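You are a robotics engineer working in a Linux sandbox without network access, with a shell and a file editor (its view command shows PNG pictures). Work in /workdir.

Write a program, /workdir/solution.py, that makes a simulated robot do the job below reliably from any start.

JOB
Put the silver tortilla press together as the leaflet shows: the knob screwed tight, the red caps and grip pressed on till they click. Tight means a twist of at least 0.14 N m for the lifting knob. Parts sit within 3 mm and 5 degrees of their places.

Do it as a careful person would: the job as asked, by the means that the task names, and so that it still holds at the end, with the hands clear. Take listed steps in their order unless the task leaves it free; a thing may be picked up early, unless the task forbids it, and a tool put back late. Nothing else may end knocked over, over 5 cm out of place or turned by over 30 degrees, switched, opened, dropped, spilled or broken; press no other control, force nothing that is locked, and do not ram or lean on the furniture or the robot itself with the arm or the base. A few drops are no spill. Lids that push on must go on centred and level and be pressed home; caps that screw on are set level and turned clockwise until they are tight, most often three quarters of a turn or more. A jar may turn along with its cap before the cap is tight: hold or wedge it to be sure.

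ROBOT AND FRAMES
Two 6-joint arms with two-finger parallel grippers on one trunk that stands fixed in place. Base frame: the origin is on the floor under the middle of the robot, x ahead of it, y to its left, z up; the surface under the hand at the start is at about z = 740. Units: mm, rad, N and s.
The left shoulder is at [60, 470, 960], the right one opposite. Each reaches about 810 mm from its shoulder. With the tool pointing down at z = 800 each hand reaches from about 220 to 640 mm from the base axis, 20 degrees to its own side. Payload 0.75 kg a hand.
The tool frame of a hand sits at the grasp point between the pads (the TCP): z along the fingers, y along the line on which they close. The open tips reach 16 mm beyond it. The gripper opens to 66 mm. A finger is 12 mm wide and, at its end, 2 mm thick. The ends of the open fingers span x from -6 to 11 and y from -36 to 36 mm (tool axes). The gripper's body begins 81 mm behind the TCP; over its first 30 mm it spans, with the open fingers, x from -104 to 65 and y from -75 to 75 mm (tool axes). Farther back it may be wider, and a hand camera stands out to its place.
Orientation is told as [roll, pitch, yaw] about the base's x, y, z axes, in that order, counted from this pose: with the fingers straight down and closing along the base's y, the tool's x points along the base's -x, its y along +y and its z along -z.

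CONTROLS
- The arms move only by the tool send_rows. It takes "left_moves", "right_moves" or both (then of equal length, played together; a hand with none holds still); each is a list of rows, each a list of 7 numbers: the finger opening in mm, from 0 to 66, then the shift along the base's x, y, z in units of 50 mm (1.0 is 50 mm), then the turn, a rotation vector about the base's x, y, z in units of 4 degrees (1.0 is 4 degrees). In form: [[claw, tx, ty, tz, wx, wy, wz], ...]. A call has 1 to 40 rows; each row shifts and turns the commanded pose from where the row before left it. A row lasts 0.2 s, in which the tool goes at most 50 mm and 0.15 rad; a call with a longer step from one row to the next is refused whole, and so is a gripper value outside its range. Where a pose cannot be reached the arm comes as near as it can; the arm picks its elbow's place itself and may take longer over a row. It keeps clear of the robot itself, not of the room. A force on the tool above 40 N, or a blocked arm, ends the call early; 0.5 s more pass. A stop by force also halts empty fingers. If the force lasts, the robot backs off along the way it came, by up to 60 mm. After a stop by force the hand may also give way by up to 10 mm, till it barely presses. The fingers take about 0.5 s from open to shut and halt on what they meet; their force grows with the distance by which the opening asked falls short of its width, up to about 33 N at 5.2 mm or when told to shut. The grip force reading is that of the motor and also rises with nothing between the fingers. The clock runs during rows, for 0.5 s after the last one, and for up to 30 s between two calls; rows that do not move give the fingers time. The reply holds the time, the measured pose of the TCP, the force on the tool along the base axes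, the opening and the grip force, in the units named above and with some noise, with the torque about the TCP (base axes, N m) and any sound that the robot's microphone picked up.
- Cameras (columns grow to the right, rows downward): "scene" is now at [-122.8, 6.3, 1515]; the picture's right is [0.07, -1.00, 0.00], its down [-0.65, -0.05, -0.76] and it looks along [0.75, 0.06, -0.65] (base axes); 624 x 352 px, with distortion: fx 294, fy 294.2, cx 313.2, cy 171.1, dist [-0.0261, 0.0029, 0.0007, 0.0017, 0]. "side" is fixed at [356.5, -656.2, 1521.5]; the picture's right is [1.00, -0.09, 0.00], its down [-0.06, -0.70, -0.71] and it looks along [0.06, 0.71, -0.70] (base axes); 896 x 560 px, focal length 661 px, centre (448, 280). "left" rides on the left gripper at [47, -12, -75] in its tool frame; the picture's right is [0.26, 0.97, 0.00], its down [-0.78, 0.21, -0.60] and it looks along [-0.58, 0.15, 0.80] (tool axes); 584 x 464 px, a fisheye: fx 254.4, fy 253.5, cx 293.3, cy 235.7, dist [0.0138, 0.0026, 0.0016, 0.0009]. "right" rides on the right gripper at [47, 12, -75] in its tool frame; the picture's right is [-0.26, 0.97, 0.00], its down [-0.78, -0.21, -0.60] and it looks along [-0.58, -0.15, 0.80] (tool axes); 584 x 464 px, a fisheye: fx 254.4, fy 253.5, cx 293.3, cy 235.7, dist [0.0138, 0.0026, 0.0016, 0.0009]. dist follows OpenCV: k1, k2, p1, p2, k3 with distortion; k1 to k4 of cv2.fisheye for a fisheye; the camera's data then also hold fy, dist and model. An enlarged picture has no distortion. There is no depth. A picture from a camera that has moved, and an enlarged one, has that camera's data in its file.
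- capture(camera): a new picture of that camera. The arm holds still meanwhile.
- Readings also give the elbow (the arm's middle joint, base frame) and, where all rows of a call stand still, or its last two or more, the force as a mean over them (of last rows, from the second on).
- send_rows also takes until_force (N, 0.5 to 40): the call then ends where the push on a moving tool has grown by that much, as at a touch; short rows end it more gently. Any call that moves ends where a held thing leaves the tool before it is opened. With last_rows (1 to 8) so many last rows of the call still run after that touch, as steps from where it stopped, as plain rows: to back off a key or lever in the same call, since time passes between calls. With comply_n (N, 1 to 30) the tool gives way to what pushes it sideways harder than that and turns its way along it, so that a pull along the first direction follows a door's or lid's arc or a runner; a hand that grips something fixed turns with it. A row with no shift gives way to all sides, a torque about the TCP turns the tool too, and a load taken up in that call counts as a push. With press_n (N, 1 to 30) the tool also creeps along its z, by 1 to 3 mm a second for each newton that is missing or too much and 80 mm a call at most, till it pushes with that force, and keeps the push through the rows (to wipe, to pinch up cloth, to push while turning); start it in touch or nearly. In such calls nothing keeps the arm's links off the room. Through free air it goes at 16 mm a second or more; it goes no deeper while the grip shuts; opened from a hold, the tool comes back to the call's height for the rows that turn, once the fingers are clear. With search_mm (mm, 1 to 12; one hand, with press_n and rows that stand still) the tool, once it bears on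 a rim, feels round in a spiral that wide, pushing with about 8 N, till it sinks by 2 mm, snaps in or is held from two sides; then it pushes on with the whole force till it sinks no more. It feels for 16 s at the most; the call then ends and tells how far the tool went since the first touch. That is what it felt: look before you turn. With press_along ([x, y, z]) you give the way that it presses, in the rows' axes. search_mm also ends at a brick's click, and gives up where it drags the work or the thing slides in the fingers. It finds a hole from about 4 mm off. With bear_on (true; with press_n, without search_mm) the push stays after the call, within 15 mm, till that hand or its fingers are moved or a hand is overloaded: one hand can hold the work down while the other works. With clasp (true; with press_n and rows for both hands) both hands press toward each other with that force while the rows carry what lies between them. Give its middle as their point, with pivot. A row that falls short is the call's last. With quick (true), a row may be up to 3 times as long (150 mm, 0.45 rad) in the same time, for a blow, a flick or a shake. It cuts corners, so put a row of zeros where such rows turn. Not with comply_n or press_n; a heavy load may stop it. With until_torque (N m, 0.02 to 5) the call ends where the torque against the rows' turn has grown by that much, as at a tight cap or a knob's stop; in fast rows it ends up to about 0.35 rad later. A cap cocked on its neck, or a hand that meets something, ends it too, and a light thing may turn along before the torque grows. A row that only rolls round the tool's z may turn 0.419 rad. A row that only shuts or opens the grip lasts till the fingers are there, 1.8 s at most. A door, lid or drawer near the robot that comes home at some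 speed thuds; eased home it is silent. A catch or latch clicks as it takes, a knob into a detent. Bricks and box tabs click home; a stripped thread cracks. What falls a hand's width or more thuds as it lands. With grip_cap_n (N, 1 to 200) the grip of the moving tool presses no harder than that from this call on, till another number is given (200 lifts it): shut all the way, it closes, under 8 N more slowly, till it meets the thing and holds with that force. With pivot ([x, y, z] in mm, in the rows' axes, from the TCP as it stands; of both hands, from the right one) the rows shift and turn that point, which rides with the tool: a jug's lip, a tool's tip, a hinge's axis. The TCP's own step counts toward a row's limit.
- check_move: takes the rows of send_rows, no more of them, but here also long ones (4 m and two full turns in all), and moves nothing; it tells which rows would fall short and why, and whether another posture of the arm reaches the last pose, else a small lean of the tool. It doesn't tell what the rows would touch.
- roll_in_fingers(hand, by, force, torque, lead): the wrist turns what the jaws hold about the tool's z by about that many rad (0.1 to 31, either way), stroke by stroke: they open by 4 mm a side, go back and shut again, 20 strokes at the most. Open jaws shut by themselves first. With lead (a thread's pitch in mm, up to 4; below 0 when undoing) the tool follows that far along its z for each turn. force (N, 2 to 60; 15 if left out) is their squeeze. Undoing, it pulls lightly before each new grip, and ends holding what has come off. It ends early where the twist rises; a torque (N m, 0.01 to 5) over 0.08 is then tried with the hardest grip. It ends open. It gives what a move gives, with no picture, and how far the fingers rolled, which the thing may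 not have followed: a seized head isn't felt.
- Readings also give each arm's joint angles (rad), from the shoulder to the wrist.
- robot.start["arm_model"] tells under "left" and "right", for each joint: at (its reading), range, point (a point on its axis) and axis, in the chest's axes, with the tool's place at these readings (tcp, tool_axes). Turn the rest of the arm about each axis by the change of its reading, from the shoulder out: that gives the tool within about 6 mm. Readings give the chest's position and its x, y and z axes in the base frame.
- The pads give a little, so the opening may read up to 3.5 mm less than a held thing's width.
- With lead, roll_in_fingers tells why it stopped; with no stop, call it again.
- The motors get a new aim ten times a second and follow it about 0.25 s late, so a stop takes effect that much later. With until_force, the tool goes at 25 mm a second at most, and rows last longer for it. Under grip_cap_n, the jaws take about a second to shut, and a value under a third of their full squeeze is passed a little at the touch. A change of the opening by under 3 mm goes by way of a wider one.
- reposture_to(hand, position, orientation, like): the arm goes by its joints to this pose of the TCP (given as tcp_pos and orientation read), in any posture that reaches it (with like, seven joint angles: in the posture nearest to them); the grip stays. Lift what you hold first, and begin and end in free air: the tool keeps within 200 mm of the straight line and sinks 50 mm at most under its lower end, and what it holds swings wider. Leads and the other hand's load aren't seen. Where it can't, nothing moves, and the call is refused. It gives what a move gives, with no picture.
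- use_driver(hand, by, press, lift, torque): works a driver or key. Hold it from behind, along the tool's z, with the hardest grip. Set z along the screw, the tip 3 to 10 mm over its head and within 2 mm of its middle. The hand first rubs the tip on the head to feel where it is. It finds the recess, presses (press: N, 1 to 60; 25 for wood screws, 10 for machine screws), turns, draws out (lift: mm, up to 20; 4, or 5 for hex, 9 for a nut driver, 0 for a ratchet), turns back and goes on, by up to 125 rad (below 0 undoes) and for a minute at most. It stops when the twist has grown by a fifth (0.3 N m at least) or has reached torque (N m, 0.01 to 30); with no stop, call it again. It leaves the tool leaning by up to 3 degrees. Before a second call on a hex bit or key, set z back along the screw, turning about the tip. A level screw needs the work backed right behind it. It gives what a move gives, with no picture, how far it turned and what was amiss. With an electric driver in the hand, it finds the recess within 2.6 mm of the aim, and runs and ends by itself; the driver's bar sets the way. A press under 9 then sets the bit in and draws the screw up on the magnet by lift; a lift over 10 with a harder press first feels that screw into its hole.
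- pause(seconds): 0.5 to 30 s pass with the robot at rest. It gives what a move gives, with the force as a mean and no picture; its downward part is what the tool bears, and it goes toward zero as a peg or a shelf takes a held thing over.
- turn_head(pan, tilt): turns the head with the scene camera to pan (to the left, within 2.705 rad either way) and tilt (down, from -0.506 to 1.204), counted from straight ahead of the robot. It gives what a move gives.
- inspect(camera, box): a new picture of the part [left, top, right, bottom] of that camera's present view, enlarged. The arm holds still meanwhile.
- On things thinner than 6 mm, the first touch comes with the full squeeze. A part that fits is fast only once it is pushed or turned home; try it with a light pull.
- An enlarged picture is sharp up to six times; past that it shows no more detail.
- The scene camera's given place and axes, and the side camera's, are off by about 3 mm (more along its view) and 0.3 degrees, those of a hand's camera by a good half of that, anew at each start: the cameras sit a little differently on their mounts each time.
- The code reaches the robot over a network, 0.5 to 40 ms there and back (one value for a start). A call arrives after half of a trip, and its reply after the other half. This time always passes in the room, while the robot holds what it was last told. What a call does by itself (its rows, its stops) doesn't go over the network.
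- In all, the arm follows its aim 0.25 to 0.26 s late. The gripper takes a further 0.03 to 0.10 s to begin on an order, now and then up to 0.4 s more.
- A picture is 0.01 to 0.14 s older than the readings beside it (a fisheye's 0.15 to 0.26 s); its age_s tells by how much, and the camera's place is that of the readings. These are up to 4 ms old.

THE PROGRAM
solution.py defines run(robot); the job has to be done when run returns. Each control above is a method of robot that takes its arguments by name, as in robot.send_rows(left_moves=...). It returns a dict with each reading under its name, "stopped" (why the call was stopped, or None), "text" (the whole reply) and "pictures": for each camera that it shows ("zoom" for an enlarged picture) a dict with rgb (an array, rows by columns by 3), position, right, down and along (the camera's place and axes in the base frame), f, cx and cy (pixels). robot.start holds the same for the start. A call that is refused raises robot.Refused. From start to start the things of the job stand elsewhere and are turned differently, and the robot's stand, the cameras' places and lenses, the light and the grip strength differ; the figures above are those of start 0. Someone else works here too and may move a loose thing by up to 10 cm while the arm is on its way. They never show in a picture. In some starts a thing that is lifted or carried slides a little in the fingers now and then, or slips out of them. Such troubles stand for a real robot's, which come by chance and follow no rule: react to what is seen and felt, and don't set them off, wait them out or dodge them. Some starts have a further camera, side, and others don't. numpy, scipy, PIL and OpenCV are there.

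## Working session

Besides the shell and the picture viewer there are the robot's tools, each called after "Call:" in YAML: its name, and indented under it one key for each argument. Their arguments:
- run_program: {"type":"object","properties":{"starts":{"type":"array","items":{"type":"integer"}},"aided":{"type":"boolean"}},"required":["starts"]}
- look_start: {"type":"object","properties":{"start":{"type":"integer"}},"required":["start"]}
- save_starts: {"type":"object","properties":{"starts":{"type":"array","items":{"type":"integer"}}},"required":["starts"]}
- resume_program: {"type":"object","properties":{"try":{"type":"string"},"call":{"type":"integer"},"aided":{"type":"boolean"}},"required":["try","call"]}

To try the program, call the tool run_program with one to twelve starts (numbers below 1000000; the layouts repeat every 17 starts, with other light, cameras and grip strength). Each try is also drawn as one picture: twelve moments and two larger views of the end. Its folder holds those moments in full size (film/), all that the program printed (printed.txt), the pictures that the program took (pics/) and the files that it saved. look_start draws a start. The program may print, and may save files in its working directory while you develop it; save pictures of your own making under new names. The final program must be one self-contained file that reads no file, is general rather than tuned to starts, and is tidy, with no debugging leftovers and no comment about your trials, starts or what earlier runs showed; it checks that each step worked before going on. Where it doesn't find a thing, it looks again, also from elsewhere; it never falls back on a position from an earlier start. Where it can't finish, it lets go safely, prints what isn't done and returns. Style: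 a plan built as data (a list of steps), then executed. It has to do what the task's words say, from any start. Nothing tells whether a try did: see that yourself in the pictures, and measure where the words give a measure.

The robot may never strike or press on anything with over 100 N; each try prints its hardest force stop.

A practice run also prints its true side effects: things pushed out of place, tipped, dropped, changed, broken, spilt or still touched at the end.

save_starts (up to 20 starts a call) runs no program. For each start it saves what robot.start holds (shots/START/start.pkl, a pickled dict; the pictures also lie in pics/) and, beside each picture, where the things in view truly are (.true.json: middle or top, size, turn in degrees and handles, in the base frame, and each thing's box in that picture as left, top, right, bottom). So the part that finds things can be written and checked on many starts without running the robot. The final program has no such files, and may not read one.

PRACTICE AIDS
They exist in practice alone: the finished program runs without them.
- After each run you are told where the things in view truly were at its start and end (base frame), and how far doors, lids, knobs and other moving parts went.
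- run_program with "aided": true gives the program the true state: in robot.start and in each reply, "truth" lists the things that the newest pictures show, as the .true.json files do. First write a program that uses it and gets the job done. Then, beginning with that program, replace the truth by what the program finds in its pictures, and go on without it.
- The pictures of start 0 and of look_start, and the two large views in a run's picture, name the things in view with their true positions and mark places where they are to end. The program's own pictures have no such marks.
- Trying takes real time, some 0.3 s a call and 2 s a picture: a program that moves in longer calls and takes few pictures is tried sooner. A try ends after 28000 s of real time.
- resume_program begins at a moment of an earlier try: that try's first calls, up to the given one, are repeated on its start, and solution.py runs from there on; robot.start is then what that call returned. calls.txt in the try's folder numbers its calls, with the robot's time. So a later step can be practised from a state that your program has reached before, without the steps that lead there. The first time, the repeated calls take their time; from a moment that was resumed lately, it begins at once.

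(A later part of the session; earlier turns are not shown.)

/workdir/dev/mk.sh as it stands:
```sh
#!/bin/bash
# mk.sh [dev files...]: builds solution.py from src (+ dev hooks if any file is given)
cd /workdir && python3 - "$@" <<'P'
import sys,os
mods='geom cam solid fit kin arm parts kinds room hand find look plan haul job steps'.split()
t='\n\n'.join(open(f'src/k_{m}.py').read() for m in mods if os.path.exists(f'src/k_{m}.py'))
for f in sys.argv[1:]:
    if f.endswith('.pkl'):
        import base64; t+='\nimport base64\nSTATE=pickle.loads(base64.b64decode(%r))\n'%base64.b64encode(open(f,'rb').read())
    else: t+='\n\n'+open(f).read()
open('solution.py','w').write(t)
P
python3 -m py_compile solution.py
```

```bash
cd /workdir; cat src/k_steps.py
```

```text
# ---- The steps of the assembly ----

PECKS = [0 * Z, 0 * Z] + [r * turn(a)[:3, 0] for r, first in ((2.6, 0), (4.6, 0), (3.6, 45))
                          for a in first + vec(0, 180, 90, 270)]
SOFT_GRIP, FIRM_GRIP, FULL_GRIP, TIGHT = 15, 23, 200, 0.24


def misfit(part):
    """How far a seated part's middle is from its place (mm) and how far it is turned (degrees)."""
    off = inv(part.seat.T) @ part.T
    turned = np.arccos(min(off[2, 2], 1.0)) if part.kind.round else norm(rotvec(off[:3, :3]))
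    return norm(apply(off, part.solid.centre) - part.solid.centre), np.degrees(turned)


def lies_true(part, within):
    shift, turned = misfit(part)
    return shift < within and turned < 3.5


class Fitting:
    """A held part on its way into its seat. Places are those of its tip, in the seat's axes."""

    def __init__(self, job, seat, hold):
        self.job, self.seat, self.hold, self.hand = job, seat, hold, hold.hand
        self.part, self.on, self.eyes = hold.hand.held, job.seated(seat.on), [hold.hand]
        self.bearing, job.room.latched = 0 * Z, False

    @property
    def frame(self):
        return self.on.world @ self.seat.T @ pose(None, self.seat.tip)

    def tool(self, place, roll=0.0):
        tip = pose(None, self.seat.tip)
        return self.frame @ pose(rot(Y * np.radians(-roll)), place) @ inv(tip) @ self.hold.turn @ inv(self.part.T)

    def error(self, point=None):
        """Where the tip, or another point of the part, is from where it belongs."""
        point = self.seat.tip if point is None else point
        return apply(inv(self.on.world @ self.seat.T) @ self.part.world @ inv(self.hold.turn), point) - point

    def look(self, span=NEAR):
        look(self.eyes, [self.part, self.job.base], span)

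    def steer(self, place, roll=0.0, within=0.8):
        self.hand.slide(self.tool(place, roll), step=6.0, within=within, point=apply(self.part.T, self.seat.tip))
        self.note()

    def push(self, place, roll=0.0):
        self.hand.slide(self.tool(place, roll), step=2.5, touching=True)
        self.note()

    def note(self):
        self.hand.way_out = (self.seat.mouth + 15 - self.error()[2]) * self.frame[:3, 2]

    def watch(self, sides, spot, busy, nearest):
        """Has the other hand's camera watch a spot of the base, from one of the sides."""
        other, T = self.hand.other, self.job.base.world
        sides = sides @ T[:3, :3].T - 0.25 * other.chain.sign * Y
        place = lookout(other, apply(T, spot), sides, np.vstack([self.hold.spheres, *busy]), nearest)
        if place is not None:
            other.go(place, 10.0)
            self.eyes.append(other)

    def back_up(self):
        """Has the other hand hold what the part goes on; the lever is set straight and kept down."""
        other = self.hand.other
        (straighten if self.on.kind is LEVER else take)(other, self.on, self.hold.helper)
        if self.on.kind is LEVER:
            other.exert = self.bearing = -4 * Z
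            other.play([other.aim])
        elif misfit(self.on)[0] > 5.0:
            raise Trouble('the pin has slid out of its hinge')
        self.eyes.append(other)

    def call_other(self):
        """Brings the other hand to back the work or to watch it."""
        seat = self.seat
        if seat.backed:
            self.back_up()
        elif seat is LOWER_SEAT:
            self.watch(seat.views, seat.spot, [], 170)
        elif seat is not KNOB_SEAT:
            sweep = [as_spheres(self.part.points(self.tool(d * Z) @ self.part.T), 1.0) for d in (0, seat.hover)]
            self.watch(seat.views, seat.spot, sweep, 85)
        self.look(LOST)

    def come_in(self):
        """Brings the part before its seat."""
        self.hand.go(self.tool(self.seat.hover * Z))
        self.call_other()
        self.hand.check_hold()

    def check_line(self, aside=6.5, depth=np.inf):
        """A part that has gone in lies along the axis of its seat."""
        if norm(self.error(self.part.solid.centre)[:2]) > aside or self.error()[2] > depth:
            self.part.seat = None
            self.note()
            raise Trouble(f'the {self.part.name} lies askew')

    def enter_fork(self):
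        """A knuckle fits its fork too closely to drop in: it goes in rolled, feels for one ear and is set straight."""
        roll = 7.0 if self.part.kind is LEVER else 5.0
        first = min((1, -1), key=lambda k: self.hand.chain.stretch(self.tool(30 * Z, k * roll)))
        for k, aside in ((first, 0), (first, 2), (-first, 0)):
            self.steer(((4 + aside) * k, 0, 35), k * roll, 1.5)
            self.look()
            self.steer(((4 + aside) * k, 0, 29), k * roll)
            for x, z, share in ((4 + aside, 20.5, 1), (-6, 16.5, 1), (-4, 12, 0.7)):
                self.push((x * k, 0, z), k * roll * share)
            self.look()
            if self.error()[2] < 19.5:
                return self.push(6 * Z)
            self.push(35 * Z)
        raise Trouble(f'the {self.part.name} does not go between the ears')

    def set_down(self, height):
        """Floats the part just over its seat, corrects, and lowers it."""
        for _ in range(3):
            self.look()
            self.hand.slide(self.tool(height * Z), step=5.0, within=0.7, point=PINCH)
            self.push(-3 * Z)
            self.look()
            if max(norm(self.error(p) * (1, 1, 0.4)) for p in (self.seat.tip, self.part.solid.centre)) < 1.7:
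                return
            self.push(height * Z)
        self.push(-3 * Z)

    def thrust(self, aside, depth):
        """Pushes the part on for as long as it follows, steering against the sag that would make it bind."""
        goal = self.error()[2]
        while self.error()[2] - goal < 5.5 and goal > depth - 7:
            goal = max(self.error()[2] - 9, depth - 7)
            line = aside * np.clip(goal / (0.8 * self.seat.mouth), 0.3, 1)
            self.push(line + np.clip(0.7 * (line - self.error()), -3, 3) * (1, 1, 0) + goal * Z)

    def insert(self, depth):
        """Slides the part in along its axis to within that depth of home; where it sticks, it is tried a little aside.

        The two ends of the grip look much alike: if one does not go on at all, the other is the open one."""
        self.steer((self.seat.mouth + 6) * Z, within=1.2)
        self.look()
        pecks, deepest = PECKS[:6 if self.part.kind is GRIP else None], self.seat.mouth
        while pecks:
            aside = pecks.pop(0)
            self.steer(aside + min(self.error()[2] + 3, self.seat.mouth + 3) * Z, within=0.7)
            self.thrust(aside, depth)
            if not self.hand.feels() and self.error()[2] < self.seat.mouth - 9:
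                self.hand_over()
                break
            self.look()
            if self.error()[2] < depth:
                return self.check_line()
            self.hand.check_hold()
            if self.error()[2] < deepest - 3.5:
                pecks, deepest = PECKS[1:], self.error()[2]
        if self.part.kind is GRIP and self.hand.held is not None and deepest == self.seat.mouth:
            self.part.T = turned_over(self.part)
        raise Trouble(f'the {self.part.name} does not slide home')

    def squeeze(self, force, from_here=False):
        """The two hands push the part and the work together."""
        hands, axis = (self.hand, self.hand.other), self.frame[:3, 2]
        hands[0].exert, hands[1].exert = -force * axis, force * axis + self.bearing
        rows = [hand.rows([hand.q + hand.trim if from_here else hand.aim] * 3) for hand in hands]
        rows = [r + [r[0][:1] + [0] * 6] * (max(map(len, rows)) - len(r)) for r in rows]
        reply = self.job.robot.send_rows(**{hand.side + '_moves': r for hand, r in zip(hands, rows)})
        for hand in hands:
            hand.read(reply)
            if reply['stopped']:
                hand.rest()
        return not reply['stopped']

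    def press(self, most):
        """Presses harder and harder till the part clicks, then eases off without any pull on it."""
        for force in range(3, most + 1, 3):
            if not self.squeeze(force) or self.job.room.latched:
                break
        self.squeeze(3, from_here=True)

    def click(self):
        """Presses the part home. A grip that sits cocked is freed by pinching it anew; a cap might fall meanwhile."""
        room, cap, self.part.seat = self.job.room, self.part.kind is CAP, self.seat
        self.press(min(18 + 3 * self.job.attempt, 24) if cap else 12)
        for most in (18, 24, 27):
            if room.latched or cap:
                break
            if self.error()[2] < 4:
                self.squeeze(1)
                self.hand.grip(self.hand.grasp.width + 6)
                self.hand.pinch(self.hand.grasp)
            self.press(most)
        self.look()
        if cap and not room.latched:
            self.check_line(4.0, 7.0)
        if not room.latched and self.job.attempt > 2:
            room.latched = norm(self.error() * (0.4, 0.4, 1)) < 1.0
        for hand in self.eyes:
            hand.claw = hand.grasp.width + 14
        self.squeeze(1)

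    def hand_over(self):
        """From now on the part goes with what it sits on."""
        self.part.attach(self.on, inv(self.on.world) @ self.part.world @ inv(self.hold.turn))
        self.part.seat, self.hand.held = self.seat, None

    def leave(self):
        """Lets the part go in its seat and makes sure that it stays there."""
        job, part = self.job, self.part
        self.hand_over()
        for hand in self.eyes:
            if hand.grasp is not None:
                hand.let_go()
        with suppress(Unseen):
            look(self.eyes, [job.base], FAR)
        part.fast = job.room.latched
        if min(p.score / p.kind.score for p in (job.base, part)) < 0.6:
            job.confirm(part)


def bring(job, seat):
    fitting = Fitting(job, seat, job.fetch(seat))
    fitting.come_in()
    return fitting


def regrasp(job, seat, holds):
    """Takes hold again of a part in its seat."""
    part, hold = job.seated(seat), cheapest(holds.values())
    if hold is None:
        raise Trouble(f'no hand can take hold of the {part.name} in its place')
    hold.hand.other.go_home()
    take(hold.hand, part, hold)
    own(hold.hand, part, hold)
    part.seat = seat
    return Fitting(job, seat, hold)


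def haul_base(job, haul, drift):
    """Draws the base along; drift: that of the room when the haul was planned."""
    base, hand, room = job.base, haul.hold.hand, job.room
    hand.other.go_home()
    take(hand, base, haul.hold)
    own(hand, base, haul.hold)
    base.seat, lift = BASE_SEAT, (5.5 if haul.raised else 2.0) * Z
    poses = [shifted(T, room.drift - drift) for T in haul.poses]
    hand.exert = lift
    if haul.raised:
        hand.slide(haul.stance(poses[0]) @ haul.hold.T, step=4.0, within=3.0)
    for i in range(2, len(poses), 4):
        hand.exert, hand.wring = lift + 0.8 * vec(haul.force[i].real, haul.force[i].imag, 0), 0.8 * haul.wring[i]
        hand.slide(*[haul.stance(T) @ haul.hold.T for T in poses[i - 1:i + 3]], touching=True)
    hand.exert, hand.wring = 0 * Z, 0.0
    hand.slide(room.standing(poses[-1]) @ haul.hold.T, step=4.0, touching=True)
    base.attach(None, room.standing(base.world))
    hand.let_go()


def lifters_of(job, *without):
    """The hands that can get at the upper plate once the small parts and the given ones are out of the way."""
    bares = (job.obstacles(*job.small([], socketed), *without) for socketed in (False, True))
    holds = (picks_of(job.hands, job.upper, bare) or slides_of(job.hands, job.upper, bare) for bare in bares)
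    return {hand for hand, _ in next(filter(None, holds), {})}


def bring_near(job, seat):
    """Clears the front of the bench and draws the base there, where both hands reach all round it."""
    base, upper, hands = job.base, job.upper, job.hands
    for _ in range(7):
        lifters, fixtures, job.station = lifters_of(job), job.fixtures(), None
        if lifters and station_cost(hands, base.T, fixtures, lifters, 0.8) < 20:
            job.station = base.T
            job.clear(job.zone())
            job.park(upper, job.zone(), ready=True)
            job.station = None
            return
        best, hauls, stays = np.inf, [], [] if lifters else [(inv(upper.T), upper.solid)]
        for cost, T in stations(hands, base, fixtures, stays, lifters or lifters_of(job, base) or hands):
            found = plan_hauls(hands, base, T, fixtures + stays)
            if found and cost + sum(haul.cost for haul in found) < best:
                best, hauls, job.station = cost + sum(haul.cost for haul in found), found, T
        if not hauls:
            break
        drift, zone = job.room.drift, job.zone()
        for haul in hauls:
            zone += [shadow(base.points(a), base.points(b)) for a, b in zip(haul.poses[::4], haul.poses[4::4])]
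            zone += [shadow(below(haul.spheres, 800))]
        for part in job.small([]):
            job.park(part, zone)
        for part in [upper] * bool(lifters) + [p for p in job.loose() if p.kind is PIN]:
            job.park(part, zone, ready=True)
        job.clear(zone, but=upper)
        haul_base(job, hauls[0], drift)
        job.survey()
    raise Trouble('the base cannot be brought to where both hands reach it')


def lay_plate(job, seat):
    """Lays a plate in its place."""
    if job.seated(seat) is None:
        fitting = bring(job, seat)
        if seat is LOWER_SEAT:
            fitting.steer(12 * Z, within=1.5)
        else:
            fitting.enter_fork()
        fitting.set_down(7.0 if seat is LOWER_SEAT else 3.5)
        fitting.leave()
        if lies_true(fitting.part, 2.3):
            return
    centre(job, seat, 2.0)


def centre(job, seat, within=1.4):
    """Shifts a seated plate within its play till it lies in the middle of its place."""
    part = job.seated(seat)
    for allowed in (within, within + 0.3, within + 0.6, 2.8):
        job.look_over()
        if lies_true(part, allowed):
            return
        if allowed == 2.8:
            break
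        fitting = regrasp(job, seat, all_holds(job.hands, part.kind.grasps, part.kind, part.world, 8 * Z, job.obstacles(),
                                               play=15.0, roll=0.3, reach=LAY_REACH + 15, spare=0.4))
        fitting.hand.exert = part.kind.weight * Z
        fitting.watch(LOWER_SEAT.views, LOWER_SEAT.spot, [], 150)
        fitting.look(LOST)
        fitting.set_down(7.0 if seat is LOWER_SEAT else 2.0)
        fitting.leave()
    raise Trouble(f'the {part.name} does not lie true')


def lay_lever(job, seat):
    """Lays the lever in its fork, and slides it along there till its eye lies between the holes of the ears."""
    lever, base = job.seated(seat), job.base

    def place():
        return base.world @ shifted(seat.T, lever.T[1, 3] * Y + FORK * Y)

    if lever is None:
        fitting = bring(job, seat)
        fitting.enter_fork()
        fitting.look()
        fitting.steer(3 * Z)
        fitting.push(-3 * Z)
        fitting.hand_over()
        lever, hold = fitting.part, fitting.hold
    else:
        hold = cheapest(job.goals(seat).values())
        if hold is None:
            raise Trouble('no hand reaches the lever')
        hold.hand.other.go_home()
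        approach(hold.hand, hold, lambda: place() @ inv(hold.turn), [base])
    hand = hold.hand
    hand.grasp = hold.grasp
    for allowed in (1.0, 1.2, 1.4, 1.6, 1.9, 2.2, 0):
        hand.relax()
        hand.grip(hold.opening)
        with suppress(Unseen):
            look([hand], [lever, base])
        if lever.score < 0.6 * LEVER.score:
            hand.let_go()
            job.confirm(lever)
            raise Trouble('the lever does not lie in its fork')
        shift = base.world[:3, 1] * -(lever.T[1, 3] + FORK)
        if norm(shift) < allowed:
            return hand.let_go()
        if allowed:
            hand.slide(place() @ hold.grasp.T, step=4.0, within=1.0, point=PINCH)
            hand.pinch(hold.grasp)
            hand.slide(shifted(hand.now, shift), step=2.0, within=0.5, point=PINCH)
    raise Trouble('the eye of the lever does not line up with the ears')


def slip_in(job, seat):
    """Slides a pin through its hinge, or the knob onto its stud; if that has failed before, the hinge is lined up anew."""
    part, depth = job.seated(seat), 2.5 if seat.kind is PIN else 8.0
    if part is not None:
        job.confirm(part)
    if part is None:
        if job.attempt and seat is HINGE_PIN:
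            centre(job, UPPER_SEAT)
        if job.attempt and seat is PIVOT_PIN:
            lay_lever(job, LEVER_SEAT)
        fitting = bring(job, seat)
    elif misfit(part)[0] > depth + 2:
        fitting = regrasp(job, seat, job.goals(seat))
        part.seat = None
        fitting.call_other()
    else:
        return
    fitting.insert(depth)
    fitting.leave()


def press_on(job, seat):
    """Presses a cap or the grip on till it clicks, while the other hand holds the pin or the lever against it."""
    part = job.seated(seat)
    if part is None:
        if job.attempt and seat.kind is CAP:
            slip_in(job, seat.on)
        fitting = bring(job, seat)
        fitting.insert(8.0 if seat.kind is CAP else 20.0)
    else:
        job.confirm(part)
        if part.fast:
            return
        fitting = regrasp(job, seat, job.goals(seat))
        fitting.call_other()
        fitting.check_line()
    fitting.click()
    fitting.leave()
    if not fitting.part.fast:
        raise Trouble(f'the {fitting.part.name} has not clicked home')


def twist_home(hand):
    """Turns on in small steps with a firm grip; tells whether the twist rose to the tight one."""
    hand.grip(0, grip_cap_n=FIRM_GRIP)
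    twists = [0.0]
    for _ in range(30):
        angle = hand.chain.sign * hand.aim[5] + 0.02
        if angle > 3.0:
            break
        hand.roll(angle, 0.02)
        twists.append(hand.twist)
        if not hand.feels():
            raise Trouble('the knob has slipped from the fingers')
        if np.mean(twists[-2:]) > TIGHT:
            return True
    return False


def screw_tight(job, seat):
    """Turns the knob stroke by stroke, the wrist's axis on the knob's, till it is tight."""
    if job.attempt:
        slip_in(job, seat)
    knob, hold = job.seated(seat), cheapest(job.goals(seat).values())
    if hold is None:
        raise Trouble('no hand reaches the knob')
    hand = hold.hand
    hand.other.go_home()
    hand.claw = 46.0
    hand.go(back(knob.world @ hold.T, 18))
    seen = []
    for angle in (0.54, -2.6):
        hand.roll(angle, 0.3)
        look([hand], [job.base], FAR)
        seen.append(hand.T @ inv(hand.now) @ knob.world)
    axis, hand.tool.T = unit(seen[0][:3, 2] + seen[1][:3, 2]), np.eye(4)
    point = np.mean([apply(T @ hold.T, PINCH[2] * Z) for T in seen], 0)
    R = tool_frame(-axis, hand.T[:3, 1])
    try:
        for stroke in range(16):
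            depth = 2 + min(0.8 * stroke, max(knob.T[2, 3] - STUD[2], 0))
            hand.slide(pose(R, point + (PINCH[2] - depth) * axis), step=5.0, within=0.8, point=PINCH)
            hand.relax()
            hand.pinch(hold.grasp, grip_cap_n=SOFT_GRIP)
            hand.exert = -3 * axis
            if not hand.roll(2.5, 0.14, until_torque=0.12) and twist_home(hand):
                break
            hand.exert = 0 * axis
            hand.grip(44)
            hand.roll(-2.6, 0.3)
        else:
            raise Trouble('the knob does not get tight')
    finally:
        hand.relax()
        hand.grip(44, grip_cap_n=FULL_GRIP)
    hand.let_go()
    look([hand], [job.base], FAR)
    if misfit(knob)[0] > 3.0:
        raise Trouble('the knob has not gone down on its stud')


def check(job, seat):
    """Looks the finished press over, and swings the lever to the middle of its play."""
    grip, lever = job.seated(GRIP_SEAT), job.seated(LEVER_SEAT)
    for allowed in (1.6, 2.0, 2.4, 3.0):
        job.look_over(grip)
        if lies_true(lever, allowed):
            return
        hold = cheapest(all_holds(job.hands, GRIP.grasps, GRIP, job.base.world @ GRIP_SEAT.on_base, 0 * Z,
                                  job.obstacles(grip), play=32.0, roll=0.25, spare=0.4).values())
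        if hold is not None and allowed < 3.0:
            hold.hand.other.go_home()
            straighten(hold.hand, grip, hold)
            hold.hand.let_go()
    raise Trouble('the lever does not lie true')


PLAN = [
    ('set the base where both hands reach it', bring_near, BASE_SEAT),
    ('lay the lower plate on the base', lay_plate, LOWER_SEAT),
    ('lay the upper plate between the low ears', lay_plate, UPPER_SEAT),
    ('push a pin through the hinge', slip_in, HINGE_PIN),
    ('press a cap on the hinge pin', press_on, HINGE_CAP),
    ('set the knob on its stud', slip_in, KNOB_SEAT),
    ('screw the knob tight', screw_tight, KNOB_SEAT),
    ('centre the upper plate', centre, UPPER_SEAT),
    ('lay the lever between the tall ears', lay_lever, LEVER_SEAT),
    ('push a pin through the lever', slip_in, PIVOT_PIN),
    ('press a cap on the lever pin', press_on, PIVOT_CAP),
    ('press the grip on the lever', press_on, GRIP_SEAT),
    ('look the press over', check, BASE_SEAT),
]


def carry_through(job, step, seat, fresh):
    """Does a step, after trouble again from a new survey; gives the last trouble if it cannot be done."""
    for job.attempt in range(10):
        try:
            if job.attempt or fresh:
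                job.survey()
            return step(job, seat)
        except Exception as trouble:
            reason = str(trouble)
            job.recover()
    return reason


def run(robot):
    job = Job(robot)
    for i, (name, step, seat) in enumerate(PLAN):
        reason = carry_through(job, step, seat, fresh=i == 0)
        if reason is not None:
            print(f'Could not {name}: {reason}.')
            print('Not done: ' + '; '.join(name for name, _, _ in PLAN[i:]) + '.')
            return
    job.recover()
    print('The tortilla press is put together.')
```

```bash
cd /workdir; grep -n "trial\|\bcandidate\b" src/*.py; sed -i 's/\btrial\b/candidate/g' src/k_*.py; awk 'length>130{print FILENAME": "FNR": "length}' src/k_*.py; grep -n "candidate" src/*.py
```

```text
src/k_find.py:19:    """Copies of the parts that ride on a part, placed on a trial frame of it."""
src/k_fit.py:184:        trial = swung(body, w)
src/k_fit.py:185:        scores = sweep_scores(view, eye, trial, blockers, shifts, level)
src/k_fit.py:189:            found.append((scores[i], shifted(trial.T, shifts[i])))
src/k_fit.py:206:                trial = Frame(inv(loose.T) @ T, parent=loose, solid=body.solid)
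src/k_fit.py:207:                for m in fit([(view, eye)], [trial], blockers, 1.5 * step, 0.4):
src/k_fit.py:208:                    away = norm(apply(trial.world, body.solid.centre) - middle)
src/k_fit.py:209:                    merit = trial.score * m.count / (m.count + 25) - 0.04 * (away / 30) ** 2
src/k_fit.py:211:                    if best[1] is m and trial.score * m.count / (m.count + 8) - 0.04 * (away / 30) ** 2 > body.kind.score:
src/k_look.py:39:        trial = swung(part, yaw * axes[:, 2])
src/k_look.py:40:        scores = sum(sweep_scores(view, Frame(camera.world), trial, blockers, np.outer(slides, axes @ along), 1)
src/k_find.py:19:    """Copies of the parts that ride on a part, placed on a candidate frame of it."""
src/k_find.py:129:def candidates(views, room, part):
src/k_find.py:181:        for T in candidates(self.tiles, self.room, part):
src/k_fit.py:184:        candidate = swung(body, w)
src/k_fit.py:185:        scores = sweep_scores(view, eye, candidate, blockers, shifts, level)
src/k_fit.py:189:            found.append((scores[i], shifted(candidate.T, shifts[i])))
src/k_fit.py:206:                candidate = Frame(inv(loose.T) @ T, parent=loose, solid=body.solid)
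src/k_fit.py:207:                for m in fit([(view, eye)], [candidate], blockers, 1.5 * step, 0.4):
src/k_fit.py:208:                    away = norm(apply(candidate.world, body.solid.centre) - middle)
src/k_fit.py:209:                    merit = candidate.score * m.count / (m.count + 25) - 0.04 * (away / 30) ** 2
src/k_fit.py:211:                    if best[1] is m and candidate.score * m.count / (m.count + 8) - 0.04 * (away / 30) ** 2 > body.kind.score:
src/k_job.py:137:            for T in candidates([view], self.room, part)[:4]:
src/k_look.py:39:        candidate = swung(part, yaw * axes[:, 2])
src/k_look.py:40:        scores = sum(sweep_scores(view, Frame(camera.world), candidate, blockers, np.outer(slides, axes @ along), 1)
```

```bash
cd /workdir; sed -i 's/\bcandidate\b/guess/g' src/k_fit.py src/k_look.py; sed -i 's/placed on a candidate frame of it/placed on a supposed frame of it/' src/k_find.py; sed -n 175,215p src/k_fit.py; sed -n 30,45p src/k_look.py; grep -n "\bguess\b" src/*.py; awk 'length>130{print FILENAME": "FNR": "length}' src/k_*.py
```

```text
    level = int(np.clip(np.log2(min(span / 10, body.solid.radius / 7) * scale) + 0.3, 0, 2))
    step = 1.4 * 2 ** level / scale
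    if carried:
        shifts = grid(pivot[:3, 0], pivot[:3, 2] / 2, span, step / 1.5)
    else:
        deep = min(span / 2, 0.07 * norm(sight))
        depths = range(-2, 3) if span > 2.5 * deep else range(-1, 2)
        shifts = np.vstack([grid(*across(unit(sight)), span, step) + k * deep * unit(sight) for k in depths])
    for w in turns:
        guess = swung(body, w)
        scores = sweep_scores(view, eye, guess, blockers, shifts, level)
        scores -= 0.02 * (shifts ** 2).sum(1) / span ** 2 + 0.35 * w @ w
        for _ in range(8):
            i = scores.argmax()
            found.append((scores[i], shifted(guess.T, shifts[i])))
            scores[np.linalg.norm(shifts - shifts[i], axis=1) < 2.5 * step] = -1
    return [T for _, T in sorted(found, key=lambda x: -x[0])], step, step * scale


def seek(view, camera, body, blockers, span, turns):
    """Looks for the body close to its pose, then within span mm of it and swung by the turns; gives the best match."""
    eye, carried, middle = Frame(camera.world), camera.parent in body.loose(), apply(body.world, body.solid.centre)
    blockers, tried, best = [b for b in blockers if b is not body], [], (0.0, None)
    for reach, swings, most in [(9.0, [0 * Z], 3)] * (not carried) + [(span, turns, 12)]:
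        poses, step, pixels = likely_poses(view, eye, body, blockers, reach, swings, carried)
        for T in poses:
            marks = view.pixels(apply(inv(eye.T) @ T, body.kind.points[::8]))
            if len(tried) < most and all(np.linalg.norm(marks - other, axis=1).mean() > 1.2 * pixels for other in tried):
                tried.append(marks)
                loose = Frame(T @ inv(body.T), body.parent.spread) if carried else \
                    Frame(pose(None, apply(T, body.solid.centre)), (8.0, 0.06))
                guess = Frame(inv(loose.T) @ T, parent=loose, solid=body.solid)
                for m in fit([(view, eye)], [guess], blockers, 1.5 * step, 0.4):
                    away = norm(apply(guess.world, body.solid.centre) - middle)
                    merit = guess.score * m.count / (m.count + 25) - 0.04 * (away / 30) ** 2
                    best = max(best, (merit, m), key=lambda option: option[0])
                    if best[1] is m and guess.score * m.count / (m.count + 8) - 0.04 * (away / 30) ** 2 > body.kind.score:
                        return m
    return best[1]




def rummage(shots, part, blockers):
    """Finds a part that sits loose in its seat: a pin may have slid out, the lever along its bar and aside."""
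    frame, found = part.parent, []
    frame.T = frame.start
    along, first, last, yaws = (Y, -22, 22, np.arange(-4, 5) * 0.015) if part.kind is LEVER else (Z, -1, 55, [0.0])
    slides, axes = np.arange(first, last, 0.5), frame.world[:3, :3]
    for yaw in yaws:
        guess = swung(part, yaw * axes[:, 2])
        scores = sum(sweep_scores(view, Frame(camera.world), guess, blockers, np.outer(slides, axes @ along), 1)
                     for view, camera in shots) - 0.002 * np.minimum(np.abs(slides), 25)
        found.append((scores.max(), slides[scores.argmax()], yaw))
    _, slide, yaw = max(found)
    frame.T = frame.start = frame.T @ pose(rot(yaw * Z), slide * along)

src/k_find.py:88:def examine(view, room, part, guess, hidden_by=()):
src/k_find.py:89:    """The part's best resting pose near a guess, as a frame with its score."""
src/k_find.py:90:    kind, camera, middle = part.kind, Frame(view.T), apply(guess, part.solid.centre)
src/k_find.py:103:    for T in [T for T in tipped if T is not None] + [guess]:
src/k_find.py:106:    found = [Frame(guess, solid=kind.solid)]
src/k_find.py:184:    def sighting(self, part, guess):
src/k_find.py:185:        """The part's best pose near a guess. It counts for more where the part was, for less where a hand has missed it."""
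src/k_find.py:186:        best = examine(self.closeup(apply(guess, part.solid.centre), 2.6 * part.solid.radius), self.room, part, guess)
src/k_fit.py:184:        guess = swung(body, w)
src/k_fit.py:185:        scores = sweep_scores(view, eye, guess, blockers, shifts, level)
src/k_fit.py:189:            found.append((scores[i], shifted(guess.T, shifts[i])))
src/k_fit.py:206:                guess = Frame(inv(loose.T) @ T, parent=loose, solid=body.solid)
src/k_fit.py:207:                for m in fit([(view, eye)], [guess], blockers, 1.5 * step, 0.4):
src/k_fit.py:208:                    away = norm(apply(guess.world, body.solid.centre) - middle)
src/k_fit.py:209:                    merit = guess.score * m.count / (m.count + 25) - 0.04 * (away / 30) ** 2
src/k_fit.py:211:                    if best[1] is m and guess.score * m.count / (m.count + 8) - 0.04 * (away / 30) ** 2 > body.kind.score:
src/k_fit.py:217:    """Like fit, from a poorer guess: some bodies are first sought in each picture by itself.
src/k_look.py:39:        guess = swung(part, yaw * axes[:, 2])
src/k_look.py:40:        scores = sum(sweep_scores(view, Frame(camera.world), guess, blockers, np.outer(slides, axes @ along), 1)
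```

```bash
cd /workdir; dev/mk.sh; cp solution.py old/solution_final_051.py; (time python3 dev/fake.py 3) 2>&1 | tail -n 8 | cut -c1-400; cmp solution.py old/solution_final_051.py; tail -n 5 solution.py
```

```text
The tortilla press is put together.
== 3: cpu 32 sim 715 looks 150  | R cap(416,-180,13) s-40 c0.4 ->(294,145,-75) | R upper(633,-147,-89) s40 c3.1 drag(439,-67,-64) ->(369,-316,-150) | L base(620,96,91) s0 c1.9 | L lower(694,337,-89) s-30 c0.9 =>c0.7 w | R upper(369,-316,-150) s-30 c0.4 =>c0.4 rho486 w | R pin(514,-285,9) s-60 c0.5 =>c1.1 w | L cap(294,145,-75) s40 c0.6 =>c1.7 w | R knob(490,-229,-8) s0 c0.3 =>c0.3 | L lever(555,43

real	0m32.461s
user	0m31.836s
sys	0m0.596s
            print(f'Could not {name}: {reason}.')
            print('Not done: ' + '; '.join(name for name, _, _ in PLAN[i:]) + '.')
            return
    job.recover()
    print('The tortilla press is put together.')
```

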